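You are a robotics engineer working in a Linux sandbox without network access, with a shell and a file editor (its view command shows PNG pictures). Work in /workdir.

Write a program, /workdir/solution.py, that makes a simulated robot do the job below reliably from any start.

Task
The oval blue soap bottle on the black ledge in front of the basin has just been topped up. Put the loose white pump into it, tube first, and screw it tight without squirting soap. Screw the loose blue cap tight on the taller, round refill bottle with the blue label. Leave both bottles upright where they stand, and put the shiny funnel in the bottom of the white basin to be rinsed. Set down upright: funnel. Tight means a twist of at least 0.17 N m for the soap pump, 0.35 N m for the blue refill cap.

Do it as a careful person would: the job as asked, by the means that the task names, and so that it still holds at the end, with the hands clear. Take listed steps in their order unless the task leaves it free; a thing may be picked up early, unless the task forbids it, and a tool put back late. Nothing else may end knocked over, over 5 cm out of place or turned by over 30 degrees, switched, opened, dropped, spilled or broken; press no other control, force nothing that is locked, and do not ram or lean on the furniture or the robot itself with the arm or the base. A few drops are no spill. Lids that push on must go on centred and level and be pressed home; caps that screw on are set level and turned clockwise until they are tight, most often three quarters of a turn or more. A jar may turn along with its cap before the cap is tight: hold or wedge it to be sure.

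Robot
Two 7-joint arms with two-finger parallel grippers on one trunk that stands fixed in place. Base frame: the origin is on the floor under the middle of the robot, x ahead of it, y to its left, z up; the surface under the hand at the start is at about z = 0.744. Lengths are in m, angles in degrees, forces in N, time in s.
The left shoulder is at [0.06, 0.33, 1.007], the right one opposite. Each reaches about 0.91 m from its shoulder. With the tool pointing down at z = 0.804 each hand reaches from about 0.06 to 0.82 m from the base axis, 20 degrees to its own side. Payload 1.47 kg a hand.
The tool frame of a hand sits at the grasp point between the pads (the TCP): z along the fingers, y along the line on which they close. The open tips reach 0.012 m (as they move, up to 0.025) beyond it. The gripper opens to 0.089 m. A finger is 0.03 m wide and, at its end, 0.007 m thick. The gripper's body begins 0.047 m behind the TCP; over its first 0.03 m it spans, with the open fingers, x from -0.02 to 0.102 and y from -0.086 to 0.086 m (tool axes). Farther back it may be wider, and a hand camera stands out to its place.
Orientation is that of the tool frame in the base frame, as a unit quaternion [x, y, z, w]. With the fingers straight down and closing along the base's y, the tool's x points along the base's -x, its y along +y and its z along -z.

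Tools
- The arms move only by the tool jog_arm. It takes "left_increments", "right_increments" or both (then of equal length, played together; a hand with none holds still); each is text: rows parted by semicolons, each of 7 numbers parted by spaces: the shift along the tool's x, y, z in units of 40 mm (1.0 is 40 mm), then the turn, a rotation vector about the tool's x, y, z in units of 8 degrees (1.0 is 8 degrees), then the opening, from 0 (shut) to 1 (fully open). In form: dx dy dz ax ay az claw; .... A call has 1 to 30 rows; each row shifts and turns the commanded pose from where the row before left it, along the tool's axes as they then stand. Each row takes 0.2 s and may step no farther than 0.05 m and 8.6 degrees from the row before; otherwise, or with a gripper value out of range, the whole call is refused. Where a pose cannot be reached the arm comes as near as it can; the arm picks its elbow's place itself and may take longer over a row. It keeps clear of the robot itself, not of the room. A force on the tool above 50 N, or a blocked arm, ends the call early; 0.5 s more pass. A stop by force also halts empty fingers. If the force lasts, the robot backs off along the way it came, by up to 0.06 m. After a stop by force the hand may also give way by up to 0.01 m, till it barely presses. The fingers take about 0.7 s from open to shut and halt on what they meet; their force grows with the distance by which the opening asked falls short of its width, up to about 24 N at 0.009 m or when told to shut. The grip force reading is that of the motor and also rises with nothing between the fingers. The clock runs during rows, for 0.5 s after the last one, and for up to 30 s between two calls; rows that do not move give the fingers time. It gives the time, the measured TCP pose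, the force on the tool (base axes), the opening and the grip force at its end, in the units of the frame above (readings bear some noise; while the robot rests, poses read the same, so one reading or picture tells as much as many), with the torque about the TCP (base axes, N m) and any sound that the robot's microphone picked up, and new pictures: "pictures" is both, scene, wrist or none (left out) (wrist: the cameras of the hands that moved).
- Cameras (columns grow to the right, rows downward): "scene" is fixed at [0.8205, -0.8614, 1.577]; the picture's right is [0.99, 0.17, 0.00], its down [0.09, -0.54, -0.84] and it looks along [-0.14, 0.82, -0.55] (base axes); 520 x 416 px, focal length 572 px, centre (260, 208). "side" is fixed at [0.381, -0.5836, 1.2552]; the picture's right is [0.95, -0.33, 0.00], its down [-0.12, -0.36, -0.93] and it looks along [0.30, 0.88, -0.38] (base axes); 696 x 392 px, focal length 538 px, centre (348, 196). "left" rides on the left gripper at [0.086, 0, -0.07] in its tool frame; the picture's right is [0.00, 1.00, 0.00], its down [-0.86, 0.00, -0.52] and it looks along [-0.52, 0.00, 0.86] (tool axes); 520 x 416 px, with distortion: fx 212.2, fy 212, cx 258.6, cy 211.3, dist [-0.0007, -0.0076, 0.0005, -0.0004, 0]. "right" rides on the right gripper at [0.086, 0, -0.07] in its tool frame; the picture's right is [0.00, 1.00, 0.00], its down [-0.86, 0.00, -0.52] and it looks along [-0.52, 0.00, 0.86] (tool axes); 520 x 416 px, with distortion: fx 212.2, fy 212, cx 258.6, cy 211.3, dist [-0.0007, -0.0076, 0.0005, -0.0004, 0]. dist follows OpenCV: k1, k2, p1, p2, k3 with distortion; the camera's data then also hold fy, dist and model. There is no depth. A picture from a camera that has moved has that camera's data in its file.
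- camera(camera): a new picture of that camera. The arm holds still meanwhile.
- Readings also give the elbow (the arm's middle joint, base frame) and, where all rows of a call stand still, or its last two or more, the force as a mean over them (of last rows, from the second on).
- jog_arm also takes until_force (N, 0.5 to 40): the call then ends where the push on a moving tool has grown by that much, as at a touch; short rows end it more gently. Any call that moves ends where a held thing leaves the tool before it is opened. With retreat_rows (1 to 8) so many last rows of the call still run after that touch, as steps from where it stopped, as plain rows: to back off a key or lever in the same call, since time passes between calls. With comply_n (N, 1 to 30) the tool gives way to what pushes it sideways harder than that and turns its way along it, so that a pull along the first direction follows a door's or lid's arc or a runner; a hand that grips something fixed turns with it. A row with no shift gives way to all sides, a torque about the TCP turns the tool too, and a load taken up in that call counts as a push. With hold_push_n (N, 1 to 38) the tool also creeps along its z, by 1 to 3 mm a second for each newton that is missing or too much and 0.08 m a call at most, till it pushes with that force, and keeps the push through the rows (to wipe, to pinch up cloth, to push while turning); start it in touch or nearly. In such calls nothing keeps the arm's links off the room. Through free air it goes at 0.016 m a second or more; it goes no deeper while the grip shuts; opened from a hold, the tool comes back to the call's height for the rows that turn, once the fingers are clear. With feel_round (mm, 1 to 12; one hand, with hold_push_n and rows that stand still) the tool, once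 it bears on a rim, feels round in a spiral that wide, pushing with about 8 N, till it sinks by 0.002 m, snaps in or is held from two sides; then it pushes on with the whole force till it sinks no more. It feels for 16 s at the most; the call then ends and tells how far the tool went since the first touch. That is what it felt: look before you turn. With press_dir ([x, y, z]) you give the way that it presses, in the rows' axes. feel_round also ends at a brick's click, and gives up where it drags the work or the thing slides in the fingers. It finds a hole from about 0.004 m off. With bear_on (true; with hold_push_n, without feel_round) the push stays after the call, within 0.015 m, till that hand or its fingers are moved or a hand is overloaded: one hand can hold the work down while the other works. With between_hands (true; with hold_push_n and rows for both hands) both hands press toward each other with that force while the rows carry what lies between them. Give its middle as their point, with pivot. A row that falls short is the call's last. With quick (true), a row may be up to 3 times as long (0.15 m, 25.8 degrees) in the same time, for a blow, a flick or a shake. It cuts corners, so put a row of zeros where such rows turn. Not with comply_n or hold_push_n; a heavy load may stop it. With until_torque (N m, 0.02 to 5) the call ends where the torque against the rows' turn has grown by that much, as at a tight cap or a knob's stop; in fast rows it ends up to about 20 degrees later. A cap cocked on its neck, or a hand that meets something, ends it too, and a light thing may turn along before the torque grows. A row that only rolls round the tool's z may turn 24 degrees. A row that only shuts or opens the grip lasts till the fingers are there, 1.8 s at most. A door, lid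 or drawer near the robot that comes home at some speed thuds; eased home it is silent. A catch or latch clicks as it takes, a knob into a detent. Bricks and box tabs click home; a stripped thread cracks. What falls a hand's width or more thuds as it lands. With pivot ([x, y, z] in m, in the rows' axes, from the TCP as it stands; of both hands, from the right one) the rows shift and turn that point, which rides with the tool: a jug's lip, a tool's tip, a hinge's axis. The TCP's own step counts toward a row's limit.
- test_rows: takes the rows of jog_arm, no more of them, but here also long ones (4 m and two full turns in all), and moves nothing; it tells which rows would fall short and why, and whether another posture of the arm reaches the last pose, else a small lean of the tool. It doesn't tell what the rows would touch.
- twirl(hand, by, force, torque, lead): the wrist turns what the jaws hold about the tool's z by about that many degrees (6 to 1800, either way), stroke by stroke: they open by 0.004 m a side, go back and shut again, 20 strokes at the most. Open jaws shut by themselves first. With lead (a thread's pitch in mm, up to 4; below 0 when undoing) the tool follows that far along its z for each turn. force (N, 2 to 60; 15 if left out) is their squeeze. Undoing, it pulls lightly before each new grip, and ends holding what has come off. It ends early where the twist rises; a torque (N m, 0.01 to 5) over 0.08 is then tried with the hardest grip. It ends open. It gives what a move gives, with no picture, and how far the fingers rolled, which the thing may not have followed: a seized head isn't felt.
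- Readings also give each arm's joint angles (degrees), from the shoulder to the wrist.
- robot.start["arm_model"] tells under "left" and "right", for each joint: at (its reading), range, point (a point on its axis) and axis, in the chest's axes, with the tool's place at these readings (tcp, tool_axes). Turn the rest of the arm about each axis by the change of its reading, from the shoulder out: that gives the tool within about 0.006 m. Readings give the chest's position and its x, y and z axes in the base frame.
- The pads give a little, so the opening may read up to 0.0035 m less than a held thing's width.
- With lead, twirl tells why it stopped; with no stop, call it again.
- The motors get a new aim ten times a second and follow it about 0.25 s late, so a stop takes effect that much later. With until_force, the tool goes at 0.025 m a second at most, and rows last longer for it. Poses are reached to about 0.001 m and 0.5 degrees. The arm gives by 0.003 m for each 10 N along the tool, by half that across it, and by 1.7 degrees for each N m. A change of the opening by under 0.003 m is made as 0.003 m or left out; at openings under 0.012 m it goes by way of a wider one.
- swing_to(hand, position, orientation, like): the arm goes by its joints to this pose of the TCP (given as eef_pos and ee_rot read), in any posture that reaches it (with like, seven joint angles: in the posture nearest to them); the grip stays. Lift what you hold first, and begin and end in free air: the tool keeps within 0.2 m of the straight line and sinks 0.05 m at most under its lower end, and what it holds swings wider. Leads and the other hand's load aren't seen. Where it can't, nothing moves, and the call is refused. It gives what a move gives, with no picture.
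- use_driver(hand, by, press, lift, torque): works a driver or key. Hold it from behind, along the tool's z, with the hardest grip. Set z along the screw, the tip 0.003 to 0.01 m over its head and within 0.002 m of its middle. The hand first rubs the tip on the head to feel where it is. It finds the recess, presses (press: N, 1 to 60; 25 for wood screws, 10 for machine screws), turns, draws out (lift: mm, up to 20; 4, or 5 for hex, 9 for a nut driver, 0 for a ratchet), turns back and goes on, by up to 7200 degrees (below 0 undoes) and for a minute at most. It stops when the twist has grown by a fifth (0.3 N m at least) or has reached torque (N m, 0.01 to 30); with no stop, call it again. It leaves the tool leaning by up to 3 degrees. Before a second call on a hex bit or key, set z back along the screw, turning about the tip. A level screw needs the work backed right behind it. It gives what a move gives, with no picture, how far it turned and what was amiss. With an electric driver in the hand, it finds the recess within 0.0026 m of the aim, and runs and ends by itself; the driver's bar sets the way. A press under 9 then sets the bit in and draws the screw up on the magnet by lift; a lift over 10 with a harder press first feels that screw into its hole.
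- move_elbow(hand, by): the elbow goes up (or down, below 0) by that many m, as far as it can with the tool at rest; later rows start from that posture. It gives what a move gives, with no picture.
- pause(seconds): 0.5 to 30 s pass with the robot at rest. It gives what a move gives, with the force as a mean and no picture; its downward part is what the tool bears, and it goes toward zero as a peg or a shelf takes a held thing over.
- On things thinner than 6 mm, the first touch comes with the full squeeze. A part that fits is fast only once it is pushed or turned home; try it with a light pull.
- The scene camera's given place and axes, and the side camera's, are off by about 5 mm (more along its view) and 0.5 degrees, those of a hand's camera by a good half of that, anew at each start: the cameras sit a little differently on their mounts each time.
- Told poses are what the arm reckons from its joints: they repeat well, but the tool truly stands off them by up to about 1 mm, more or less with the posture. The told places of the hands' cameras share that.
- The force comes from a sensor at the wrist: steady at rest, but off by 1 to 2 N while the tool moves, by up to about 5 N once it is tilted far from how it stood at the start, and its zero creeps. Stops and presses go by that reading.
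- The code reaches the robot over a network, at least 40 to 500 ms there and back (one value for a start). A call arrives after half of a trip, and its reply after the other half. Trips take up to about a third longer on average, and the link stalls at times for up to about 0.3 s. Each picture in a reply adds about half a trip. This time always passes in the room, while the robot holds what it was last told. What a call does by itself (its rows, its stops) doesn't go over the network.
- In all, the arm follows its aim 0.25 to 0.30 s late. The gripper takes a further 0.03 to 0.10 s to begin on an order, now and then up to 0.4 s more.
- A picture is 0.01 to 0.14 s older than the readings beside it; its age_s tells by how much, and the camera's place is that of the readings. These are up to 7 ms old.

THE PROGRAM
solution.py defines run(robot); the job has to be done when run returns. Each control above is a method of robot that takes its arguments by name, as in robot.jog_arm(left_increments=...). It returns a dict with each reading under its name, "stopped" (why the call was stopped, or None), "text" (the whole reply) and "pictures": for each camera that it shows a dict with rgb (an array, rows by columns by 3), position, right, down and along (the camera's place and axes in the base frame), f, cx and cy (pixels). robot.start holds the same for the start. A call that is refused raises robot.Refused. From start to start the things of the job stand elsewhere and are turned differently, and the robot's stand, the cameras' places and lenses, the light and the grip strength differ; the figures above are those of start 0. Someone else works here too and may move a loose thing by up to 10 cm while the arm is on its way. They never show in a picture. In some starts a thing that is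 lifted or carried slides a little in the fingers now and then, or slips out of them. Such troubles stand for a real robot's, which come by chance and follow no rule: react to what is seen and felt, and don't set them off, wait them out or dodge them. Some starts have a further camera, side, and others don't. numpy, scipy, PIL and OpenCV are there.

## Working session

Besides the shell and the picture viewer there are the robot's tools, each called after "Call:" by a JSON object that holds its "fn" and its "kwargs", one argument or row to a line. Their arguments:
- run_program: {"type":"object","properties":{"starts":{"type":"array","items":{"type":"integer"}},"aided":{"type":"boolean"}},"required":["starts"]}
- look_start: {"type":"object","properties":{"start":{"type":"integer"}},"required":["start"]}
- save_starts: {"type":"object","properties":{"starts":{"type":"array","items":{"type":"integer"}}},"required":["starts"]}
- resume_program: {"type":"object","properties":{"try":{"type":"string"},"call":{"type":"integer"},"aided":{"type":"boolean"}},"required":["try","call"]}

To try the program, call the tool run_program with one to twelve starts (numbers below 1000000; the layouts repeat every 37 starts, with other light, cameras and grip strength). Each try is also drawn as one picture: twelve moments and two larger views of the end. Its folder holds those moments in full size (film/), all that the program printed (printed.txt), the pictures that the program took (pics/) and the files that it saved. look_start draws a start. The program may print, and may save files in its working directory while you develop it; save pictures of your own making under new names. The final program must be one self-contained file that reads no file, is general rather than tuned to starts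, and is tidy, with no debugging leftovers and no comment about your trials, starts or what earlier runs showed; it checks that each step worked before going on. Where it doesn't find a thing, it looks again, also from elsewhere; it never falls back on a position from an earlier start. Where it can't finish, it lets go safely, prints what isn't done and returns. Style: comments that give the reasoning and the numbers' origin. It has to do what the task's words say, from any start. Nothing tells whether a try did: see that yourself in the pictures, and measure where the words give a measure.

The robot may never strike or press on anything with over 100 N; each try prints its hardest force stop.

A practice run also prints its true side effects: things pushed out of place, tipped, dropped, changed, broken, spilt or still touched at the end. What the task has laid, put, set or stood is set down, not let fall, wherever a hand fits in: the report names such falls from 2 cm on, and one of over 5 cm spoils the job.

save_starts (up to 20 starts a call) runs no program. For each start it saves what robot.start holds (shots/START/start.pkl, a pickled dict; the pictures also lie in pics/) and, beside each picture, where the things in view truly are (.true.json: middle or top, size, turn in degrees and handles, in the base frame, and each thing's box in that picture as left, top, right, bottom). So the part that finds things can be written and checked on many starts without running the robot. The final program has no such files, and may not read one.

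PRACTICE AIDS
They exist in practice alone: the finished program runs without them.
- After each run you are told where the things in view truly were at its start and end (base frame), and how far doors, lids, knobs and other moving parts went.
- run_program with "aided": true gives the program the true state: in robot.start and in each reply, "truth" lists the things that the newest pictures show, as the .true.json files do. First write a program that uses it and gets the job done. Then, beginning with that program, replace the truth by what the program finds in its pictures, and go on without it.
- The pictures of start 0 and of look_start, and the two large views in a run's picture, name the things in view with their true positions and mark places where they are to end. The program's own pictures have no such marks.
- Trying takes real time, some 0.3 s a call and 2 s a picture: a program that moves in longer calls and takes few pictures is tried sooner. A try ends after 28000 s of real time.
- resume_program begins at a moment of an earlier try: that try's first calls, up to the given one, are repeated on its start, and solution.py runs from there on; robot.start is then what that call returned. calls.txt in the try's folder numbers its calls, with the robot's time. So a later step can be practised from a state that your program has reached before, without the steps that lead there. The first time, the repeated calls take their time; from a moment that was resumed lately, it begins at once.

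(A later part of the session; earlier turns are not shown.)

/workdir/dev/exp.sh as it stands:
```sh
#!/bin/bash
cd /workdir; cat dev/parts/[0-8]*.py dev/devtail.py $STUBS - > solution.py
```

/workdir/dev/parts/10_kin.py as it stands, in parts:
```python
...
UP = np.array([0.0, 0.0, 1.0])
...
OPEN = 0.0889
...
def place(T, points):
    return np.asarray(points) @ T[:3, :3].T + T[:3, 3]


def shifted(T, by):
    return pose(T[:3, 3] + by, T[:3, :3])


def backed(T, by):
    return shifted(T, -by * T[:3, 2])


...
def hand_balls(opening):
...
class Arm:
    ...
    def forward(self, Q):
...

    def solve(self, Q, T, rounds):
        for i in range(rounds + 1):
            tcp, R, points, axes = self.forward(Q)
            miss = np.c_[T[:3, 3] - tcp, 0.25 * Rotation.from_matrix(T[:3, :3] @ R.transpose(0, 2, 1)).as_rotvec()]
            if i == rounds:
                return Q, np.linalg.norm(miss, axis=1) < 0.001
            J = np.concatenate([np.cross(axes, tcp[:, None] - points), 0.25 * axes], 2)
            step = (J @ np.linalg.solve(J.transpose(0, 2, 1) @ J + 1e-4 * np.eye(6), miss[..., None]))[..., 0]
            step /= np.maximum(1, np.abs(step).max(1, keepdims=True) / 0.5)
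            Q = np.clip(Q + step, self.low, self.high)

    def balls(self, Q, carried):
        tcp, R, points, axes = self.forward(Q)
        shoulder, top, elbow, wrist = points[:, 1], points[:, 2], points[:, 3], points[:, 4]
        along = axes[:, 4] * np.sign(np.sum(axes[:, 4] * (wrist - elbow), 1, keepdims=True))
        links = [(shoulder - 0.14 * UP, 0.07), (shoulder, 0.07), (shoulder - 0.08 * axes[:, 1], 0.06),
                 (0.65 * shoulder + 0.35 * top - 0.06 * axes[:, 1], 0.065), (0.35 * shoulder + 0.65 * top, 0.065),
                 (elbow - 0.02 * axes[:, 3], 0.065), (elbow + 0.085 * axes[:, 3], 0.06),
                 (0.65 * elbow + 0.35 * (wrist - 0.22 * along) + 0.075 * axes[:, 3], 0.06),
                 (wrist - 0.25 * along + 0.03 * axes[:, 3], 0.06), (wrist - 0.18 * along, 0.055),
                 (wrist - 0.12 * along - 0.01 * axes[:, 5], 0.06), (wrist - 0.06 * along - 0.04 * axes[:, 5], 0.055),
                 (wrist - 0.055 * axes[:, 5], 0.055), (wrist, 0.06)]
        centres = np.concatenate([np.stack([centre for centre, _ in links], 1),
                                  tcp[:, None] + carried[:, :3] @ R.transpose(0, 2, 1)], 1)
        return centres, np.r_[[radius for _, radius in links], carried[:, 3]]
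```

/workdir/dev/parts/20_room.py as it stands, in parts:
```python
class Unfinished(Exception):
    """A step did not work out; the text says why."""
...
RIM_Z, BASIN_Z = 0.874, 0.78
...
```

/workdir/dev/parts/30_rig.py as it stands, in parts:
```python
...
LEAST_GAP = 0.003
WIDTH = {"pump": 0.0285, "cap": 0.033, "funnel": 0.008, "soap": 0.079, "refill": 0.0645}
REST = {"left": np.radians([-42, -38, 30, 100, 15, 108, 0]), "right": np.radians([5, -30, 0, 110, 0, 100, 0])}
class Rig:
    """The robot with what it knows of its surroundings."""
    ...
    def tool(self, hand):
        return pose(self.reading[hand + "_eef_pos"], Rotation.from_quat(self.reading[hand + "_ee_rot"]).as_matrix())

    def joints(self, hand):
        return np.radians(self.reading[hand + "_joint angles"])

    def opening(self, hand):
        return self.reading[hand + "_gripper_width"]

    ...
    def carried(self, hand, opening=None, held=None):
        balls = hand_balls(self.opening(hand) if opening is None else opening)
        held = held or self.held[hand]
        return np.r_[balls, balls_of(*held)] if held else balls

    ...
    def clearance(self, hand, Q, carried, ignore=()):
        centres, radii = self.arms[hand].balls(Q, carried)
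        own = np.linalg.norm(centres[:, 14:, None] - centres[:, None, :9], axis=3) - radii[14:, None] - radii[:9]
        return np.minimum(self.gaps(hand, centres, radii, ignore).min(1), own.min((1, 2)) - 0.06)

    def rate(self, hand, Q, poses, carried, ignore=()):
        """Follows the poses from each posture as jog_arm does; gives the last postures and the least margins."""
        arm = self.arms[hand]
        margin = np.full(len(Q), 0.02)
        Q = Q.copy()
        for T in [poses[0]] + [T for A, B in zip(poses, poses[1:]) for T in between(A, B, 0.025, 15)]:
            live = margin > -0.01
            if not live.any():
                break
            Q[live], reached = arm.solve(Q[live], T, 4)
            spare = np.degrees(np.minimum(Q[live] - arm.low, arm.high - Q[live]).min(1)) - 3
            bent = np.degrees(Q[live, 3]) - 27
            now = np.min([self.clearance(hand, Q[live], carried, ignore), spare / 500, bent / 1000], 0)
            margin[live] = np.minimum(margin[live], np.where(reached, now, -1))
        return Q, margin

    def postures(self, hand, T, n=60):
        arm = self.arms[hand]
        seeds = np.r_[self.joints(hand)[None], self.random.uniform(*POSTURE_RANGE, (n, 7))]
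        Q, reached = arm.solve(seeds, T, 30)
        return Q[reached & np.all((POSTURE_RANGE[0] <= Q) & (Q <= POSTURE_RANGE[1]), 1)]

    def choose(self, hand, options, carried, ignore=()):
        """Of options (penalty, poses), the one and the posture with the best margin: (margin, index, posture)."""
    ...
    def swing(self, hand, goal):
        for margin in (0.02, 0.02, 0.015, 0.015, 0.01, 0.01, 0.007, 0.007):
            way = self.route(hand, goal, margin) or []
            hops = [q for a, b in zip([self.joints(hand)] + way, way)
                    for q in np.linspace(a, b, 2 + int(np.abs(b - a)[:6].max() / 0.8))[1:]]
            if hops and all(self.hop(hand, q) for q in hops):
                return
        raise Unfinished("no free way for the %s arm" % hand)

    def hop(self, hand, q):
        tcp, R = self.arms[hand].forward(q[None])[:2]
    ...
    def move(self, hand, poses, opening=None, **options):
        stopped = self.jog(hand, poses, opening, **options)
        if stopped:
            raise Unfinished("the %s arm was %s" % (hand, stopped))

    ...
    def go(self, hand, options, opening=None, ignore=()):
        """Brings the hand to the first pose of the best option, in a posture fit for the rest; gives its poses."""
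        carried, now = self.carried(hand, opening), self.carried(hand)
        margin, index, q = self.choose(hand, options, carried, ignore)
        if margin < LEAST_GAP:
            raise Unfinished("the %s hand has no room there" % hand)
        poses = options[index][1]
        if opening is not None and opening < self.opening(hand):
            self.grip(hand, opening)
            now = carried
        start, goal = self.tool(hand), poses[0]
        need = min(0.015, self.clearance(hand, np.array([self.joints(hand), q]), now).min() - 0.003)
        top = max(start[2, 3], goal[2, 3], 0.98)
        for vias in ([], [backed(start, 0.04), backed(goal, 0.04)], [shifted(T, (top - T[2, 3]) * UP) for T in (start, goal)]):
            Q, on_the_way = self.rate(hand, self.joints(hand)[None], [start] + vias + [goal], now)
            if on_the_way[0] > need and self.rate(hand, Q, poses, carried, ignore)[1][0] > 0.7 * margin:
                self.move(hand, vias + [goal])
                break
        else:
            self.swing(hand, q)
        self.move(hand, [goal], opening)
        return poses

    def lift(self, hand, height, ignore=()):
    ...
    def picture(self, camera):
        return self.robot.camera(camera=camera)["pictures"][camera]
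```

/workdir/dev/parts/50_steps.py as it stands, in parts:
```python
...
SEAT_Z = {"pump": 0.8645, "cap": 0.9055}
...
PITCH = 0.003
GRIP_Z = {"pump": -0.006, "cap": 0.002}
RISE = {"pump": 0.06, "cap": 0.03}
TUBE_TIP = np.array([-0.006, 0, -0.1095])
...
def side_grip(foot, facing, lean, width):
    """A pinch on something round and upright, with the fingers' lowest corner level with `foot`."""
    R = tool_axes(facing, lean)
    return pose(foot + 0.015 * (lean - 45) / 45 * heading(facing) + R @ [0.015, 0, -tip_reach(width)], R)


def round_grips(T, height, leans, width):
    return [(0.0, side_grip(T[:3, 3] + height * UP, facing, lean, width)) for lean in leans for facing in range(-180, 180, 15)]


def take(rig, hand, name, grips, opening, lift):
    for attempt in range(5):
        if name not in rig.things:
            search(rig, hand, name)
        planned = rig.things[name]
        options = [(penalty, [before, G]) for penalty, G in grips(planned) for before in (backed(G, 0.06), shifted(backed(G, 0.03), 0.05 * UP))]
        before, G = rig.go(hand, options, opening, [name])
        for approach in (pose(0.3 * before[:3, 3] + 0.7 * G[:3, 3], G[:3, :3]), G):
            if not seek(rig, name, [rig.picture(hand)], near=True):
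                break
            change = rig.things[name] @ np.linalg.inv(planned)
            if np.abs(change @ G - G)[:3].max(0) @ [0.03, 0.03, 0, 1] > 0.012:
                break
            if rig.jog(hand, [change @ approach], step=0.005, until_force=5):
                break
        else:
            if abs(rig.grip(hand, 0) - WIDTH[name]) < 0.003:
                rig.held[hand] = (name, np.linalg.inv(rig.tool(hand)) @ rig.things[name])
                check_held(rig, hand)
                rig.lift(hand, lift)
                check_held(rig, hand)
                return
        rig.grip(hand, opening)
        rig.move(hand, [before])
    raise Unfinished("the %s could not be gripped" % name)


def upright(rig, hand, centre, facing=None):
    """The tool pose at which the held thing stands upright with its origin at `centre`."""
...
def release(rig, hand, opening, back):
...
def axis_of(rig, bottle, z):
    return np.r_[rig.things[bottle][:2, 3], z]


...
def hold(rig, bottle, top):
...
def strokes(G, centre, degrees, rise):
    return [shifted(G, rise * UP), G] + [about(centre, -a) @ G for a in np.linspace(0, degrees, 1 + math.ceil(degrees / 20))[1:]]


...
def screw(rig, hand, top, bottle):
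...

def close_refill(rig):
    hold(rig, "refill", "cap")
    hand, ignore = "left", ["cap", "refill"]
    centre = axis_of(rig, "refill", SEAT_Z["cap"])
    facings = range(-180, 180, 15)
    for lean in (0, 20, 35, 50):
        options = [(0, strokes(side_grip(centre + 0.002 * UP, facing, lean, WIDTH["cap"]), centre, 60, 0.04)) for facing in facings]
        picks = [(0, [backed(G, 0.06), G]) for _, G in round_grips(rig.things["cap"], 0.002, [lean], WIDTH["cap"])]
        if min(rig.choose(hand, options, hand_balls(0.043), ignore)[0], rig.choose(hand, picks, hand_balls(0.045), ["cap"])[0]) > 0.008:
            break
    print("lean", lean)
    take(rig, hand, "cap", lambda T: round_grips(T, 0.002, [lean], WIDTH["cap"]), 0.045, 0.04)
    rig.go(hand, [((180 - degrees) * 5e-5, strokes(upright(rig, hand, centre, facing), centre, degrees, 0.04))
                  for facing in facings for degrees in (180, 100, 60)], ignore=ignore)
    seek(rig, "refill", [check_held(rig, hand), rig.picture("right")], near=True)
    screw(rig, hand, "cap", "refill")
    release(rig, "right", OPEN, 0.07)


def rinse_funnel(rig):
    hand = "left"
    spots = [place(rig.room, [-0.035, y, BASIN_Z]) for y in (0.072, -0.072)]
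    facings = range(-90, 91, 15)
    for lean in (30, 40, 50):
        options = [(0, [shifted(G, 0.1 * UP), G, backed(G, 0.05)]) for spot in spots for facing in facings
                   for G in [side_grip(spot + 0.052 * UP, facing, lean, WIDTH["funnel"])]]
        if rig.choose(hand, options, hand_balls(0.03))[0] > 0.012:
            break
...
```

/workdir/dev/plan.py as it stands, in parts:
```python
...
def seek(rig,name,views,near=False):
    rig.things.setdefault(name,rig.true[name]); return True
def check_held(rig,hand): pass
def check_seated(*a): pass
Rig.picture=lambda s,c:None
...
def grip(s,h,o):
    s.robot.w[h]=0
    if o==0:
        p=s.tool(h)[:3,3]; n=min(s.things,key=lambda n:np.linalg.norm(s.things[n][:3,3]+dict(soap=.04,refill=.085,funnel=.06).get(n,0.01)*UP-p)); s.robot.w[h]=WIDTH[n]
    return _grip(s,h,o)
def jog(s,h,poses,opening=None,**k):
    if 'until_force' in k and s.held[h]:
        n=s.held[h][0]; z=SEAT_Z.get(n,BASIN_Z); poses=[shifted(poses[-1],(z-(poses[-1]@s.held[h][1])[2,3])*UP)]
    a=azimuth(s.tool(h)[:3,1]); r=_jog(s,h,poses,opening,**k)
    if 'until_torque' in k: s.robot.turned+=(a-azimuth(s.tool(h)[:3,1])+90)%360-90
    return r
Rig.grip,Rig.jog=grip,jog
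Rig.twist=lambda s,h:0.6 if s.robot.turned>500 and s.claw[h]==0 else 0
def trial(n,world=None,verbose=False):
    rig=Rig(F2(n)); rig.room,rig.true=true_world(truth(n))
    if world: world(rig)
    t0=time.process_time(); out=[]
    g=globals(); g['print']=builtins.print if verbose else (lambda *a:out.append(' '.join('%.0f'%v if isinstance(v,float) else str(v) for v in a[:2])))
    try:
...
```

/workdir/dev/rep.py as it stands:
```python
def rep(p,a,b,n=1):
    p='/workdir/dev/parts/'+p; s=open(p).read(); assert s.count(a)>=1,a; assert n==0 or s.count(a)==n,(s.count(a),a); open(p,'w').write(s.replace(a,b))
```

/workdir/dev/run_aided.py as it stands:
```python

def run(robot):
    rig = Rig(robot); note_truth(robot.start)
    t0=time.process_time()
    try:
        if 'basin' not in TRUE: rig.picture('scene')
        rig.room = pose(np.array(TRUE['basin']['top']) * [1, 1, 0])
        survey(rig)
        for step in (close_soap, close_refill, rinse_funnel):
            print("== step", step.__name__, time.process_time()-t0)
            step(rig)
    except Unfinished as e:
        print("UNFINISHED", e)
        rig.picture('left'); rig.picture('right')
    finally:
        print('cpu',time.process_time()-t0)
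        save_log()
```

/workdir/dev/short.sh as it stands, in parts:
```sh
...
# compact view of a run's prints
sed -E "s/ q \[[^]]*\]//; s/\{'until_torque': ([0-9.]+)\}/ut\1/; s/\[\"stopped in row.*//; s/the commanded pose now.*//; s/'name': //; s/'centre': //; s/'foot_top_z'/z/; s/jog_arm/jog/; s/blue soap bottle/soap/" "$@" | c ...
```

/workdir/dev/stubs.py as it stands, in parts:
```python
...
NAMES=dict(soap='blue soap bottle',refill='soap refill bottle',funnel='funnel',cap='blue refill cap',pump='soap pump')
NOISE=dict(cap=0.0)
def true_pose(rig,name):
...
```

```bash
cd /workdir; python - <<'E'
import sys,re; sys.path.insert(0,'dev')
from rep import rep
rep('10_kin.py','''    def solve(self, Q, T, rounds):
        for i in range(rounds + 1):
            tcp, R, points, axes = self.forward(Q)
            miss = np.c_[T[:3, 3] - tcp, 0.25 * Rotation.from_matrix(T[:3, :3] @ R.transpose(0, 2, 1)).as_rotvec()]
            if i == rounds:
                return Q, np.linalg.norm(miss, axis=1) < 0.001
            J = np.concatenate([np.cross(axes, tcp[:, None] - points), 0.25 * axes], 2)
            step = (J @ np.linalg.solve(J.transpose(0, 2, 1) @ J + 1e-4 * np.eye(6), miss[..., None]))[..., 0]
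''','''    def solve(self, Q, T, rounds):
        for i in range(rounds + 1):
            tcp, R, points, axes = self.forward(Q)
            miss = np.c_[T[:3, 3] - tcp, 0.25 * Rotation.from_matrix(T[:3, :3] @ R.transpose(0, 2, 1)).as_rotvec()]
            J = np.concatenate([np.cross(axes, tcp[:, None] - points), 0.25 * axes], 2)
            JJ = J.transpose(0, 2, 1) @ J
            if i == rounds:
                return Q, np.sqrt(np.abs(np.linalg.eigvalsh(JJ)[:, 0])) * (np.linalg.norm(miss, axis=1) < 0.001)
            step = (J @ np.linalg.solve(JJ + 1e-4 * np.eye(6), miss[..., None]))[..., 0]
''')
rep('10_kin.py','np.r_[[radius for _, radius in links], carried','np.r_[[radius + 0.006 for _, radius in links], carried')
rep('30_rig.py','own.min((1, 2)) - 0.06)','own.min((1, 2)) - 0.054)')
rep('30_rig.py','''            Q[live], reached = arm.solve(Q[live], T, 4)
''','''            Q[live], ease = arm.solve(Q[live], T, 4)
''')
rep('30_rig.py','''            bent = np.degrees(Q[live, 3]) - 27
            now = np.min([self.clearance(hand, Q[live], carried, ignore), spare / 500, bent / 1000], 0)
            margin[live] = np.minimum(margin[live], np.where(reached, now, -1))
''','''            bent = np.degrees(Q[live, 3]) - 27
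            margin[live] = np.min([margin[live], self.clearance(hand, Q[live], carried, ignore),
                                   spare / 500, bent / 1000, (ease - 0.03) / 2], 0)
''')
rep('30_rig.py','''        Q, reached = arm.solve(seeds, T, 30)
        return Q[reached & np.all''','''        Q, ease = arm.solve(seeds, T, 30)
        return Q[(ease > 0) & np.all''')
rep('30_rig.py','''        carried, now = self.carried(hand, opening), self.carried(hand)
        margin, index, q = self.choose(hand, options, carried, ignore)
        if margin < LEAST_GAP:
            raise Unfinished("the %s hand has no room there" % hand)
        poses = options[index][1]
        if opening is not None and opening < self.opening(hand):
            self.grip(hand, opening)
            now = carried
        start, goal = self.tool(hand), poses[0]
        need = min(0.015, self.clearance(hand, np.array([self.joints(hand), q]), now).min() - 0.003)
        top = max(start[2, 3], goal[2, 3], 0.98)
        for vias in ([], [backed(start, 0.04), backed(goal, 0.04)], [shifted(T, (top - T[2, 3]) * UP) for T in (start, goal)]):
            Q, on_the_way = self.rate(hand, self.joints(hand)[None], [start] + vias + [goal], now)
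            if on_the_way[0] > need and self.rate(hand, Q, poses, carried, ignore)[1][0] > 0.7 * margin:
                self.move(hand, vias + [goal])
                break
        else:
            self.swing(hand, q)
        self.move(hand, [goal], opening)
        return poses
''','''        carried = self.carried(hand, opening)
        if opening is not None and opening < self.opening(hand) - 0.002:
            self.grip(hand, opening)
        for attempt in range(5):
            margin, index, q = self.choose(hand, options, carried, ignore)
            if margin < LEAST_GAP:
                continue
            poses, now = options[index][1], self.carried(hand)
            start, goal = self.tool(hand), poses[0]
            need = min(0.015, self.clearance(hand, np.array([self.joints(hand), q]), now).min() - 0.003)
            top = max(start[2, 3], goal[2, 3], 0.98)
            for vias in ([], [backed(start, 0.04), backed(goal, 0.04)], [shifted(T, (top - T[2, 3]) * UP) for T in (start, goal)]):
                Q, on_the_way = self.rate(hand, self.joints(hand)[None], [start] + vias + [goal], now)
                if on_the_way[0] > need and self.rate(hand, Q, poses, carried, ignore)[1][0] > 0.7 * margin:
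                    self.move(hand, vias + [goal])
                    break
            else:
                if not self.swing(hand, q):
                    continue
            self.move(hand, [goal], opening)
            if self.rate(hand, self.joints(hand)[None], poses, carried, ignore)[1][0] > 0.5 * margin:
                return poses
        raise Unfinished("the %s arm finds no free way" % hand)
''')
rep('30_rig.py','''        for margin in (0.02, 0.02, 0.015, 0.015, 0.01, 0.01, 0.007, 0.007):''','''        for margin in (0.02, 0.015, 0.01, 0.007):''')
rep('30_rig.py','''                return
        raise Unfinished("no free way for the %s arm" % hand)
''','''                return True
        return False
''')
rep('30_rig.py','"funnel": 0.008,','"funnel": 0.0105,')
rep('50_steps.py','''        options = [(penalty, [before, G]) for penalty, G in grips(planned) for before in (backed(G, 0.06), shifted(backed(G, 0.03), 0.05 * UP))]
        before, G = rig.go(hand, options, opening, [name])
''','''        options = [(penalty, [before, G, before, shifted(before, (lift - 0.03) * UP)]) for penalty, G in grips(planned)
                   for before in (backed(G, 0.06), shifted(backed(G, 0.03), 0.05 * UP))]
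        before, G = rig.go(hand, options, opening, [name])[:2]
''')
s=open('dev/plan.py').read()
s=s.replace("Rig.grip,Rig.jog=grip,jog","""Rig.grip,Rig.jog=grip,jog
_go=Rig.go
def go(s,h,options,opening=None,ignore=()):
    p=_go(s,h,options,opening,ignore); m=s.rate(h,s.joints(h)[None],p,s.carried(h),ignore)[1][0]
    if m<0.008: print('<%s %.0f>'%(sys._getframe(1).f_code.co_name+':'+','.join(ignore[:1]),m*1000))
    return p
Rig.go=go""")
open('dev/plan.py','w').write(s)
E
(python dev/plan.py 0 1 2 3 4 5 6 7 8 9 > /tmp/a 2>&1 & python dev/plan.py 10 11 12 13 14 15 16 17 18 19 > /tmp/b 2>&1; wait); cat /tmp/a /tmp/b | cut -c1-260
```

```text
0 [0.916 0.17 ] ok short 0 t 308 hops 66 cpu 15.9 <take:pump 4>|270|160|123|lean 20|120|130|130|123|lean 40
1 [0.816 0.22 ] ok short 0 t 274 hops 44 cpu 7.4 260|190|123|lean 0|180|190|190|lean 30
2 [0.866 0.22 ] ok short 0 t 262 hops 46 cpu 10.2 290|243|lean 20|200|190|123|lean 30
3 [0.816 0.27 ] ok short 0 t 283 hops 50 cpu 7.5 270|200|123|lean 0|180|190|190|lean 30
4 [0.766 0.22 ] ok short 0 t 295 hops 57 cpu 10.2 270|170|123|lean 20|220|190|123|lean 30
5 [0.866 0.22 ] ok short 0 t 284 hops 47 cpu 19.2 250|200|123|lean 20|130|130|130|123|lean 30|<take:funnel 7>
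6 [0.916 0.17 ] ok short 0 t 307 hops 63 cpu 18.4 190|260|123|lean 20|80|100|120|120|100|lean 40
7 [0.766 0.22 ] ok short 0 t 283 hops 49 cpu 9.6 280|170|123|lean 20|220|200|123|lean 30
8 [0.766 0.22 ] ok short 0 t 295 hops 55 cpu 10.4 270|180|123|lean 20|220|190|123|lean 30
9 [0.766 0.22 ] ok short 0 t 258 hops 39 cpu 8.9 270|190|123|lean 0|280|240|lean 30
10 [0.766 0.22 ] ok short 0 t 273 hops 47 cpu 8.7 280|190|123|lean 0|190|200|123|lean 30
11 [0.766 0.22 ] ok short 0 t 299 hops 60 cpu 10.5 <regrip:pump 6>|270|170|123|lean 20|220|190|123|lean 30
12 [0.916 0.17 ] ok short 0 t 341 hops 71 cpu 30.1 280|180|123|lean 20|70|80|80|80|80|80|80|lean 40
13 [0.916 0.17 ] ok short 0 t 316 hops 64 cpu 26.9 250|210|123|lean 20|70|120|80|80|80|80|lean 40
14 [0.766 0.27 ] ok short 0 t 283 hops 50 cpu 13.0 270|190|123|lean 20|220|190|123|lean 30
15 [0.816 0.22 ] ok short 0 t 275 hops 46 cpu 8.1 270|180|123|lean 20|200|190|123|lean 30
16 [0.766 0.22 ] FAIL the left arm finds no free way @ ['rinse_funnel:302', 'take:86', 'go:31'] short 0 t 239 hops 40 cpu 8.8 280|190|123|lean 0|190|200|123|lean 30
17 [0.766 0.22 ] ok short 0 t 284 hops 44 cpu 12.0 280|180|123|lean 20|130|190|210|lean 30
18 [0.766 0.22 ] ok short 0 t 277 hops 47 cpu 10.2 270|180|123|lean 20|210|190|123|lean 30|<take:funnel 7>
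19 [0.766 0.27 ] ok short 0 t 270 hops 43 cpu 10.0 <take:pump 7>|260|200|123|lean 0|190|190|210|lean 30
```

```bash
cd /workdir; python - <<'E'
import sys,re; sys.path.insert(0,'dev')
from rep import rep
p='dev/parts/50_steps.py'; s=open(p).read()
a=s.index('def round_grips('); b=s.index('def take(')
s=s[:a]+'''def round_grips(rig, hand, name, goals, use, ignore=()):
    """Ways to pinch a round thing, as a function of its pose; each lean is rated by the room it leaves at the goals."""
    def grips(foot, lean):
        return [side_grip(foot + GRIP_Z[name] * UP, facing, lean, WIDTH[name]) for facing in FACINGS]

    room = {lean: rig.choose(hand, [(0, use(G)) for goal in goals for G in grips(goal, lean)],
                             hand_balls(WIDTH[name] + 0.012), ignore)[0] for lean in (0, 20, 35, 50)}
    print("room", str({k: round(v * 1000) for k, v in room.items() if v > 0}))
    return lambda T: [(0.02 - room[lean] + lean * 1e-4, G) for lean in room if room[lean] > 0.006 for G in grips(T[:3, 3], lean)]


'''+s[b:]
s=s.replace('"cap": 0.002}\nRISE','"cap": 0.002, "funnel": 0.052}\nFACINGS = range(-180, 180, 15)\nRISE')
a=s.index('def close_refill(')
s=s[:a]+'''def close_refill(rig):
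    hold(rig, "refill", "cap")
    hand, ignore = "left", ["cap", "refill"]
    centre = axis_of(rig, "refill", SEAT_Z["cap"])
    take(rig, hand, "cap", round_grips(rig, hand, "cap", [centre], lambda G: strokes(G, centre, 60, 0.04), ignore), 0.045, 0.04)
    rig.go(hand, [((180 - degrees) * 5e-5, strokes(upright(rig, hand, centre, facing), centre, degrees, 0.04))
                  for facing in FACINGS for degrees in (180, 100, 60)], ignore=ignore)
    seek(rig, "refill", [check_held(rig, hand), rig.picture("right")], near=True)
    screw(rig, hand, "cap", "refill")
    release(rig, "right", OPEN, 0.07)


def rinse_funnel(rig):
    hand = "left"
    spots = [place(rig.room, [-0.035, y, BASIN_Z]) for y in (0.072, -0.072)]
    take(rig, hand, "funnel", round_grips(rig, hand, "funnel", spots, lambda G: [shifted(G, 0.1 * UP), G, backed(G, 0.05)]), 0.03, 0.15)
    options = [(0, [shifted(G, 0.1 * UP), shifted(G, 0.004 * UP)]) for spot in spots for facing in FACINGS for G in [upright(rig, hand, spot, facing)]]
    G = rig.go(hand, options)[1]
    check_held(rig, hand)
    rig.move(hand, [shifted(G, 0.012 * UP)], step=0.015)
    rig.jog(hand, [shifted(G, -0.015 * UP)], step=0.0015, until_force=2.5)
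    rig.picture(hand)
    release(rig, hand, 0.04, 0.06)
    rig.picture(hand)
    rig.lift(hand, 0.06)
    rig.picture(hand)
'''
open(p,'w').write(s)
rep('50_steps.py','''        before, G = rig.go(hand, options, opening, [name])[:2]
''','''        before, G = rig.go(hand, options, opening, [name])[:2]
        print("lean", round(math.degrees(math.acos(-G[2, 2]))))
''')
E
(python dev/plan.py 0 1 4 5 6 > /tmp/a 2>&1 & python dev/plan.py 12 14 16 18 19 > /tmp/b 2>&1; wait); cat /tmp/a /tmp/b | cut -c1-290
sed -i 's/^NOISE=dict(cap=0.0)/NOISE=dict(cap=0.002)/' dev/stubs.py; STUBS=dev/stubs.py dev/exp.sh < dev/run_aided.py
```

```text
0 [0.916 0.17 ] ok short 0 t 310 hops 66 cpu 17.6 <take:pump 4>|lean 25|270|160|123|room {20: 17, 35: 20, 50: 19}|lean 35|110|130|130|130|room {35: 10, 50: 10}|lean 35
1 [0.816 0.22 ] ok short 0 t 280 hops 48 cpu 9.6 lean 25|260|190|123|room {0: 20, 20: 20, 35: 20, 50: 20}|lean 35|210|180|123|room {20: 20, 35: 20, 50: 20}|lean 35
4 [0.766 0.22 ] ok short 0 t 283 hops 49 cpu 11.3 lean 21|270|170|123|room {0: 20, 20: 20, 35: 20, 50: 20}|lean 35|120|190|190|room {0: 7, 20: 20, 35: 20, 50: 20}|lean 35
5 [0.866 0.22 ] ok short 0 t 297 hops 50 cpu 22.7 lean 16|250|200|123|room {0: 8, 20: 20, 35: 20, 50: 20}|lean 35|80|130|130|130|123|room {20: 4, 35: 20, 50: 20}|lean 35
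6 [0.916 0.17 ] ok short 0 t 314 hops 65 cpu 18.0 lean 21|190|260|123|room {20: 18, 35: 20, 50: 19}|lean 35|120|120|120|120|100|room {35: 10, 50: 10}|lean 50
12 [0.916 0.17 ] ok short 0 t 333 hops 72 cpu 27.0 lean 18|280|180|123|room {20: 12, 35: 20, 50: 20}|lean 35|110|80|80|80|80|80|room {35: 10, 50: 10}|lean 50
14 [0.766 0.27 ] ok short 0 t 276 hops 44 cpu 17.2 lean 11|270|190|123|room {0: 20, 20: 19, 35: 20, 50: 20}|lean 35|120|200|180|room {0: 7, 20: 20, 35: 20, 50: 20}|lean 20
16 [0.766 0.22 ] ok short 0 t 284 hops 51 cpu 11.2 lean 11|280|190|123|room {0: 20, 20: 20, 35: 20, 50: 20}|lean 20|150|190|200|room {0: 7, 20: 20, 35: 20, 50: 20}|<take:funnel 3>|lean 50
18 [0.766 0.22 ] ok short 0 t 290 hops 52 cpu 12.3 lean 21|270|180|123|room {0: 20, 20: 20, 35: 20, 50: 20}|lean 20|210|190|123|room {0: 7, 20: 20, 35: 20, 50: 20}|lean 50
19 [0.766 0.27 ] ok short 0 t 265 hops 41 cpu 11.5 <take:pump 7>|lean 20|260|200|123|room {0: 20, 20: 20, 35: 20, 50: 20}|lean 20|200|210|123|room {0: 7, 20: 20, 35: 20, 50: 20}|lean 20
```

Call:
{"fn": "run_program", "kwargs": {
  "starts": [0,1,16],
  "aided": true
}}

```text
start 0: the program ran to its end; ended at 355 s after 236 calls; force stops 0; side effects: none; picture: runs/023_start0/film.png
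truly, at the start (base frame, m): blue soap bottle middle [0.666, 0.157, 0.805], turned -96.0 degrees; soap refill bottle middle [0.656, -0.031, 0.83], turned 98.0 degrees; funnel middle [0.718, 0.34, 0.783], turned -15.0 degrees; basin top [0.916, 0.17, 0.78], turned -90.0 degrees; soap pump head middle [0.654, 0.039, 0.755], slid to -0.0 (shut 0.0, open 0.011); soap pump middle [0.688, 0.115, 0.758], turned -19.0 degrees; spare pump head middle [0.671, -0.451, 0.895], slid to -0.0 (shut 0.0, open 0.011)
truly, at the end (base frame, m): blue soap bottle middle [0.666, 0.157, 0.805], turned -96.0 degrees; soap refill bottle middle [0.657, -0.031, 0.83], turned 98.0 degrees; funnel middle [0.889, 0.244, 0.821], turned 18.0 degrees; basin top [0.916, 0.17, 0.78], turned -90.0 degrees; blue refill cap middle [0.657, -0.031, 0.91], turned -159.0 degrees; tap knob middle [1.019, 0.166, 1.034], turned to 0.0 degrees (shut 0.0, open 90.0); soap pump head middle [0.665, 0.165, 0.895], slid to -0.0 (shut 0.0, open 0.011); soap pump middle [0.666, 0.157, 0.813], turned -177.0 degrees
truly, parts that move: soap pump head slides from 0 (shut) to 11 (open) mm: -0 at the start, -0 to -0 on the way, -0 at the end; spare pump head slides from 0 (shut) to 11 (open) mm: -0 at the start, -0 to -0 on the way, -0 at the end; tap knob turns from 0 (shut) to 90 (open) degrees: 0 at the start, 0 to 0 on the way, 0 at the end
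] w 0.0297 0.1  
#216 331.1 jog_arm left  [0.6761, 0.2636, 0.8735] q [64, 47, -72, 113, 93, 51, -85]  F [0.3, 0.7, -0.3] M [-0.09, 0.01, -0.06] w 0.0297 0.0  
lean 35
#217 snap left 
#218 333.7 jog_arm left {'until_force': 5} [0.6968, 0.2502, 0.8402] q [59, 52, -66, 108, 97, 50, -86]  F [0.8, 1.1, 0.0] M [-0.14, 0.1, -0.1] w 0.0297 0.0  
#219 snap left 
#220 335.2 jog_arm left {'until_force': 5} [0.7065, 0.2459, 0.8252] q [57, 55, -65, 106, 99, 50, -85]  F [0.7, 1.1, -0.2] M [-0.14, 0.06, -0.1] w 0.0297 0.0  
#221 336.2 jog_arm left  [0.7063, 0.2459, 0.8248] q [57, 55, -65, 106, 99, 50, -85]  F [0.6, 1.0, 0.0] M [-0.11, 0.06, -0.09] w 0.0108 23.8  
#222 snap left 
   held moved [0. 0. 0.] 0
#223 340.6 jog_arm left  [0.6909, 0.2465, 0.9842] q [68, 42, -82, 106, 78, 57, -71]  F [0.8, 0.4, -0.2] M [-0.06, 0.09, -0.06] w 0.0103 24.0  
#224 snap left 
   held moved [-0.0034  0.0005  0.0042] 3
#225 342.8 swing_to left  [0.8032, 0.2472, 1.0231] q [50, 54, -74, 76, 72, 55, -42] dq 3 F [0.6, 0.2, -0.3] M [-0.03, 0.06, -0.02] w 0.0103 23.7  
#226 344.1 swing_to left  [0.8765, 0.2429, 0.9663] q [32, 70, -70, 47, 70, 56, -14] dq 3 F [0.3, 0.0, -0.3] M [0.0, 0.02, 0.0] w 0.0103 24.1  
#227 344.9 jog_arm left  [0.8754, 0.2424, 0.9661] q [32, 70, -69, 48, 70, 55, -15]  F [0.3, 0.1, -0.3] M [-0.02, 0.03, -0.01] w 0.0103 23.5  
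#228 snap left 
   held moved [0.0003 0.0001 0.0001] 2
#229 346.9 jog_arm left  [0.8763, 0.2431, 0.8831] q [34, 74, -64, 53, 72, 47, -17]  F [0.4, 0.0, 0.1] M [-0.01, 0.06, -0.01] w 0.0103 23.9  
#230 350.0 jog_arm left {'until_force': 2.5} [0.8767, 0.2424, 0.8686] q [34, 75, -64, 53, 72, 45, -18]  F [0.5, 0.1, 0.5] M [-0.01, 0.0, -0.01] w 0.0099 23.4 stopped in row 13 (left hand): the force on the tool changed by as much as was asked; the commanded pose now lies on the row's line, as far along as the tool got ["stopped in row 13 (left hand): the force on the tool changed by as much as was asked; the commanded pose now lies on the row's line, as far along as the tool got"]
#231 snap left 
#232 351.1 jog_arm left  [0.8765, 0.2435, 0.8688] q [34, 75, -63, 53, 72, 45, -18]  F [0.7, 0.1, -0.2] M [-0.01, 0.08, 0.0] w 0.0405 0.0  
#233 352.3 jog_arm left  [0.8421, 0.2429, 0.9176] q [43, 66, -65, 68, 70, 45, -23]  F [0.6, -0.1, 0.0] M [0.0, 0.08, 0.01] w 0.0405 0.1  
#234 snap left 
#235 354.8 jog_arm left  [0.8419, 0.2441, 0.987] q [42, 62, -69, 63, 66, 53, -19]  F [0.4, 0.1, -0.3] M [0.0, 0.03, 0.01] w 0.0405 0.0  
#236 snap left 
cpu 19.995272894000003

start 1: the program ran to its end; ended at 313 s after 200 calls; force stops 0; side effects: none; picture: runs/023_start1/film.png
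truly, at the start (base frame, m): blue soap bottle middle [0.566, 0.207, 0.805], turned -96.0 degrees; soap refill bottle middle [0.569, 0.032, 0.83], turned -165.0 degrees; funnel middle [0.593, 0.433, 0.783], turned 72.0 degrees; basin top [0.816, 0.22, 0.78], turned -90.0 degrees; soap pump head middle [0.554, 0.089, 0.755], slid to -0.0 (shut 0.0, open 0.011); blue refill cap middle [0.55, 0.29, 0.753], turned -90.0 degrees; soap pump middle [0.588, 0.165, 0.758], turned -19.0 degrees
truly, at the end (base frame, m): blue soap bottle middle [0.567, 0.209, 0.805], turned -96.0 degrees; soap refill bottle middle [0.569, 0.033, 0.83], turned -165.0 degrees; funnel middle [0.787, 0.151, 0.82], turned 25.0 degrees; basin top [0.816, 0.22, 0.78], turned -90.0 degrees; blue refill cap middle [0.569, 0.033, 0.91], turned -3.0 degrees; tap knob middle [0.919, 0.216, 1.034], turned to 0.0 degrees (shut 0.0, open 90.0); soap pump head middle [0.566, 0.218, 0.895], slid to -0.0 (shut 0.0, open 0.011); soap pump middle [0.567, 0.209, 0.813], turned -176.0 degrees
truly, parts that move: soap pump head slides from 0 (shut) to 11 (open) mm: -0 at the start, -0 to -0 on the way, -0 at the end; spare pump head slides from 0 (shut) to 11 (open) mm: -0 at the start, -0 to -0 on the way, -0 at the end; tap knob turns from 0 (shut) to 90 (open) degrees: 0 at the start, 0 to 0 on the way, 0 at the end
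 w 0.0304 0.1  
#180 285.2 swing_to left  [0.5743, 0.4107, 0.8992] q [-101, -24, 97, 138, -2, 14, 49] dq 1 F [-0.1, -0.6, -0.1] M [0.09, -0.01, 0.04] w 0.0304 0.1  
#181 286.0 jog_arm left  [0.5753, 0.411, 0.8995] q [-102, -24, 97, 138, -2, 13, 49]  F [0.3, -0.7, -0.5] M [0.13, 0.0, 0.06] w 0.0304 0.1  
lean 35
#182 snap left 
#183 289.1 jog_arm left {'until_force': 5} [0.5839, 0.4193, 0.8483] q [-119, -29, 114, 137, 0, 5, 49]  F [0.4, -0.7, 0.2] M [0.09, 0.06, 0.07] w 0.0304 0.0  
#184 snap left 
#185 290.9 jog_arm left {'until_force': 5} [0.5872, 0.4229, 0.8237] q [-125, -31, 121, 137, 2, 2, 49]  F [0.1, -0.9, -0.5] M [0.16, -0.03, 0.07] w 0.0304 0.1  
#186 292.3 jog_arm left  [0.5871, 0.4229, 0.8239] q [-125, -31, 121, 137, 2, 2, 49]  F [0.2, -1.0, -0.5] M [0.17, -0.01, 0.07] w 0.0109 26.1  
#187 snap left 
   held moved [0. 0. 0.] 0
#188 296.8 jog_arm left  [0.5878, 0.4239, 0.9843] q [-88, -21, 80, 130, -2, 27, 43]  F [0.1, -0.9, -0.6] M [0.15, -0.02, 0.04] w 0.0109 25.9  
#189 snap left 
   held moved [-0.     -0.0005  0.0004] 0
#190 300.9 jog_arm left  [0.7757, 0.1475, 0.9597] q [-138, -37, 147, 87, 17, 27, 8]  F [0.0, -0.1, -0.2] M [0.02, 0.01, 0.0] w 0.0109 26.2  
#191 301.8 jog_arm left  [0.7756, 0.1477, 0.9594] q [-138, -37, 147, 86, 17, 28, 7]  F [0.0, -0.3, -0.1] M [0.03, 0.0, 0.01] w 0.0109 25.7  
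#192 snap left 
   held moved [-0.0008  0.0008 -0.0004] 0
#193 304.0 jog_arm left  [0.7749, 0.1481, 0.8764] q [-141, -44, 152, 90, 19, 17, 7]  F [-0.5, 0.2, 0.3] M [-0.01, -0.01, -0.01] w 0.0109 26.0  
#194 307.2 jog_arm left {'until_force': 2.5} [0.7754, 0.1475, 0.8633] q [-141, -45, 152, 90, 20, 16, 7]  F [0.0, -0.3, 0.7] M [-0.02, 0.06, 0.0] w 0.0109 25.7 stopped in row 13 (left hand): the force on the tool changed by as much as was asked; the commanded pose now lies on the row's line, as far along as the tool got ["stopped in row 13 (left hand): the force on the tool changed by as much as was asked; the commanded pose now lies on the row's line, as far along as the tool got"]
#195 snap left 
#196 308.6 jog_arm left  [0.7755, 0.1477, 0.8634] q [-141, -45, 152, 90, 20, 16, 7]  F [0.1, -0.1, 0.3] M [0.01, 0.04, 0.0] w 0.04 0.1  
#197 310.0 jog_arm left  [0.7408, 0.1477, 0.9121] q [-134, -35, 146, 99, 18, 18, 8]  F [0.1, -0.1, 0.2] M [0.01, 0.03, -0.01] w 0.04 0.1  
#198 snap left 
#199 312.8 jog_arm left  [0.7401, 0.1477, 0.9816] q [-132, -30, 142, 96, 13, 27, 10]  F [0.0, -0.4, 0.3] M [0.07, 0.03, 0.02] w 0.04 0.0  
#200 snap left 
cpu 9.573438568

start 16: the program ran to its end; ended at 347 s after 188 calls; force stops 0; side effects: none; picture: runs/023_start16/film.png
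truly, at the start (base frame, m): blue soap bottle middle [0.516, 0.207, 0.805], turned -96.0 degrees; soap refill bottle middle [0.522, -0.037, 0.83], turned -40.0 degrees; funnel middle [0.591, 0.458, 0.783], turned -33.0 degrees; basin top [0.766, 0.22, 0.78], turned -90.0 degrees; blue refill cap middle [0.5, 0.29, 0.753], turned -90.0 degrees; soap pump head middle [0.504, 0.089, 0.755], slid to -0.0 (shut 0.0, open 0.011); soap pump middle [0.538, 0.165, 0.758], turned -19.0 degrees
truly, at the end (base frame, m): blue soap bottle middle [0.515, 0.207, 0.805], turned -99.0 degrees; soap refill bottle middle [0.522, -0.037, 0.83], turned -38.0 degrees; funnel middle [0.591, 0.458, 0.783], turned -33.0 degrees; basin top [0.766, 0.22, 0.78], turned -90.0 degrees; blue refill cap middle [0.522, -0.037, 0.91], turned -96.0 degrees; soap pump head middle [0.51, 0.214, 0.895], slid to -0.0 (shut 0.0, open 0.011); soap pump middle [0.515, 0.207, 0.813], turned -149.0 degrees; tap knob middle [0.869, 0.216, 1.034], turned to 0.0 degrees (shut 0.0, open 90.0)
truly, parts that move: soap pump head slides from 0 (shut) to 11 (open) mm: -0 at the start, -0 to -0 on the way, -0 at the end; spare pump head slides from 0 (shut) to 11 (open) mm: -0 at the start, -0 to -0 on the way, -0 at the end; tap knob turns from 0 (shut) to 90 (open) degrees: 0 at the start, 0 to 0 on the way, 0 at the end
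08, 0.01, 0.01] w 0.0433 0.1  
#171 snap left 
#172 snap right 
#173 323.8 jog_arm left  [0.5225, -0.0368, 0.9282] q [17, 27, 27, 90, -13, 66, 7]  F [0.1, -0.1, 0.5] M [0.05, 0.0, 0.01] w 0.0433 0.1  
#174 325.4 jog_arm left  [0.5219, -0.0372, 0.9285] q [17, 27, 27, 90, -13, 66, 7]  F [-0.9, -1.5, 0.5] M [-0.03, 0.05, 0.04] w 0.0323 27.3  
#175 327.8 jog_arm left {'until_torque': 0.12} [0.5227, -0.0369, 0.9284] q [14, 28, 31, 90, -15, 66, -20]  F [-0.4, -0.6, 0.2] M [0.07, 0.01, -0.16] w 0.0323 27.8 stopped in row 7 (left hand): the torque grew by the amount asked; the commanded pose is now the measured one ['stopped in row 7 (left hand): the torque grew by the amount asked; the commanded pose is now the measured one']
#176 329.3 jog_arm left  [0.5218, -0.037, 0.9281] q [13, 28, 32, 90, -16, 66, -22]  F [0.6, -0.6, 0.4] M [0.05, 0.02, 0.21] w 0.0323 28.2  
#177 330.8 jog_arm left  [0.522, -0.0371, 0.9281] q [13, 28, 32, 90, -16, 66, -24]  F [0.1, -0.4, 0.2] M [0.08, -0.04, 0.32] w 0.0323 27.8  
#178 332.4 jog_arm left  [0.5221, -0.0373, 0.9282] q [13, 28, 32, 90, -17, 66, -27]  F [1.0, -0.2, 0.4] M [-0.01, -0.14, 0.37] w 0.0323 27.5  
#179 333.9 jog_arm left  [0.5216, -0.0369, 0.9282] q [12, 28, 33, 90, -16, 66, -30]  F [2.3, -0.9, 0.3] M [-0.01, -0.18, 0.44] w 0.0323 27.9  
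#180 335.4 jog_arm left  [0.5217, -0.0372, 0.9283] q [12, 28, 33, 90, -17, 66, -33]  F [3.0, -1.1, 0.1] M [-0.13, -0.24, 0.5] w 0.0323 27.8  
#181 337.0 jog_arm left  [0.522, -0.0374, 0.9284] q [12, 29, 34, 90, -17, 66, -36]  F [3.0, -0.9, 0.3] M [-0.14, -0.34, 0.52] w 0.0323 27.1  
stroke 44.59947677384457 444.51434982042724 0.5
#182 338.3 jog_arm left  [0.5211, -0.0373, 0.9278] q [12, 29, 34, 90, -17, 67, -36]  F [0.1, -0.3, 0.2] M [0.06, 0.02, 0.01] w 0.0428 0.1  
#183 339.6 jog_arm left  [0.5213, -0.0368, 0.9579] q [12, 28, 34, 86, -16, 71, -37]  F [0.1, -0.4, 0.2] M [0.09, 0.02, 0.01] w 0.0428 0.1  
#184 341.1 jog_arm right  [0.5187, -0.041, 0.83] q [-44, 58, 56, 140, 141, 59, 146]  F [2.5, 3.8, -2.0] M [0.2, -0.21, -0.13] w 0.0883 0.1  
#185 342.7 jog_arm right  [0.469, -0.09, 0.8301] q [-55, 54, 55, 151, 134, 62, 147]  F [2.7, 4.1, -1.8] M [0.19, -0.19, -0.16] w 0.0883 0.1  
== step rinse_funnel 8.510478708
room {0: 7, 20: 20, 35: 20, 50: 20}
#186 345.4 jog_arm left  [0.5216, -0.0365, 0.9578] q [12, 28, 34, 86, -16, 71, -37]  F [-0.1, -0.4, 0.5] M [0.08, -0.02, 0.01] w 0.0295 0.1  
UNFINISHED the left arm finds no free way
#187 snap left 
#188 snap right 
cpu 10.364860117000001
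```

```bash
cd /workdir; for s in 0 1 16; do echo "--- $s"; sed -n '/close_refill/,/stroke/p' runs/023_start$s/printed.txt | tail -12 | sed -E "s/ q \[[^]]*\]//; s/the commanded pose now.*//" | cut -c1-420; done; grep -h "held moved" runs/023_start0/printed.txt | tr '\n' ' '
```

```text
--- 0
#149 226.6 jog_arm left  [0.6527, -0.031, 0.9757]  F [1.0, 0.2, -0.1] M [-0.04, 0.12, -0.05] w 0.0324 24.1  
#150 snap left 
   held moved [ 0.0026 -0.      0.002 ] 0
#151 snap right 
#152 228.1 jog_arm left  [0.6506, -0.028, 0.9505]  F [0.7, 0.5, 0.4] M [-0.05, 0.11, -0.07] w 0.0324 24.0  
#153 228.9 jog_arm left  [0.6509, -0.0295, 0.9506]  F [0.5, 0.6, -0.3] M [-0.08, 0.03, -0.06] w 0.0324 24.5  
#154 229.9 jog_arm left  [0.6502, -0.0285, 0.9491]  F [0.6, 1.5, 0.0] M [-0.18, 0.08, -0.13] w 0.0324 23.2  
#155 231.7 jog_arm left {'until_force': 3} [0.6505, -0.0288, 0.9471]  F [0.7, 0.6, 0.8] M [-0.04, 0.07, -0.05] w 0.0324 24.3 stopped in row 6 (left hand): the force on the tool changed by as much as was asked; 
#156 235.0 jog_arm left {'hold_push_n': 8, 'feel_round': 4, 'press_dir': [np.float64(-0.574086723790121), np.float64(0.007198354205364799), np.float64(0.8187628577705872)]} [0.6523, -0.0289, 0.9364]  F [1.0, 1.1, 0.2] M [-0.11, -0.03, -0.03] w 0.0324 24.4 stopped in row 2 (left hand): it sank and bears again, or is held from two sides; the commanded pose is now the measured one ['the left tool went since the first to
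#157 snap right 
#158 239.4 jog_arm left {'until_torque': 0.12} [0.6591, -0.0249, 0.9355]  F [-0.9, -0.5, 1.9] M [-0.16, 0.07, 0.04] w 0.0324 23.7  
stroke 80.0564303267567 80.0564303267567 0.0
--- 1
#134 204.8 jog_arm left  [0.5659, 0.0329, 0.9758]  F [0.1, 0.0, -0.6] M [0.02, -0.01, 0.0] w 0.0329 26.0  
#135 205.7 jog_arm left  [0.5671, 0.0335, 0.9758]  F [0.0, -0.2, -0.1] M [0.03, -0.01, 0.01] w 0.0329 25.5  
#136 snap left 
   held moved [ 0.003  -0.0035 -0.0006] 1
#137 snap right 
#138 207.2 jog_arm left  [0.5658, 0.0279, 0.9487]  F [-0.2, -0.2, -0.1] M [0.02, -0.03, 0.0] w 0.0329 26.1  
#139 209.0 jog_arm left {'until_force': 3} [0.5662, 0.0281, 0.9446]  F [-0.1, -0.1, 0.7] M [0.02, -0.01, 0.01] w 0.0329 26.1 stopped in row 6 (left hand): the force on the tool changed by as much as was asked; 
#140 216.4 jog_arm left {'hold_push_n': 8, 'feel_round': 4, 'press_dir': [np.float64(-0.34446920119299296), np.float64(-0.00026213027874852357), np.float64(0.9387975823984521)]} [0.5654, 0.0313, 0.9334]  F [-0.1, -1.1, 0.6] M [0.05, -0.02, 0.02] w 0.0325 25.6 stopped in row 2 (left hand): it sank and bears again, or is held from two sides; the commanded pose is now the measured one ['the left tool went since the firs
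#141 snap right 
#142 222.4 jog_arm left {'until_torque': 0.12} [0.5677, 0.0371, 0.933]  F [0.8, -3.0, -0.9] M [-0.14, -0.32, 0.06] w 0.0325 25.8  
#143 228.3 jog_arm left {'until_torque': 0.12} [0.5716, 0.0332, 0.932]  F [-1.6, -3.8, 0.4] M [0.06, -0.16, 0.01] w 0.0325 25.7  
stroke 240.200223166338 240.200223166338 0.0
--- 16
#144 snap left 
   held moved [0.0007 0.0022 0.0006] 0
#145 snap right 
#146 261.4 jog_arm left  [0.517, -0.0383, 0.9495]  F [-0.2, 0.5, -0.3] M [-0.04, -0.02, -0.03] w 0.0321 28.1  
#147 262.5 jog_arm left  [0.5172, -0.0399, 0.9507]  F [-0.2, 0.3, -0.6] M [-0.01, -0.05, -0.03] w 0.0321 27.4  
#148 263.8 jog_arm left  [0.5181, -0.0394, 0.9496]  F [0.0, 0.0, -0.4] M [0.02, 0.0, 0.0] w 0.0321 28.2  
#149 265.8 jog_arm left {'until_force': 3} [0.5183, -0.0394, 0.9466]  F [-0.2, 0.1, -0.4] M [0.02, -0.06, 0.0] w 0.0321 28.2 stopped in row 5 (left hand): the force on the tool changed by as much as was asked; 
#150 270.8 jog_arm left {'hold_push_n': 8, 'feel_round': 4, 'press_dir': [np.float64(-0.33290123722076576), np.float64(0.007052128381518544), np.float64(0.9429353285046507)]} [0.5195, -0.0389, 0.9356]  F [-1.1, 0.1, 0.2] M [0.0, -0.04, 0.02] w 0.0321 27.8 stopped in row 2 (left hand): it sank and bears again, or is held from two sides; the commanded pose is now the measured one ['the left tool went since the first to
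#151 snap right 
#152 277.6 jog_arm left {'until_torque': 0.12} [0.5229, -0.0335, 0.9348]  F [-2.9, -3.1, 4.5] M [0.01, 0.21, 0.03] w 0.0323 28.2  
#153 282.5 jog_arm left {'until_torque': 0.12} [0.5272, -0.037, 0.9341]  F [-5.4, -1.5, 6.9] M [0.09, 0.22, 0.03] w 0.0323 27.8  
stroke 210.0443199412965 210.0443199412965 0.0
   held moved [-0.0003 -0.0009  0.0004] 90    held moved [-0.0001  0.0002 -0.0002] 90    held moved [-0.004   0.0011 -0.0002] 1    held moved [ 0.0001 -0.0004 -0.0006] 0    held moved [ 0.0002  0.0004 -0.0002] 0    held moved [-0.      0.0004  0.0004] 0    held moved [ 0.0005 -0.0005 -0.0001] 0    held moved [ 0.0007 -0.0018  0.0005] 0    held moved [-0.0019  0.0009 -0.0019] 0    held moved [ 0.0026 -0.      0.002 ] 0    held moved [0. 0. 0.] 0    held moved [-0.0034  0.0005  0.0042] 3    held moved [0.0003 0.0001 0.0001] 2 
```

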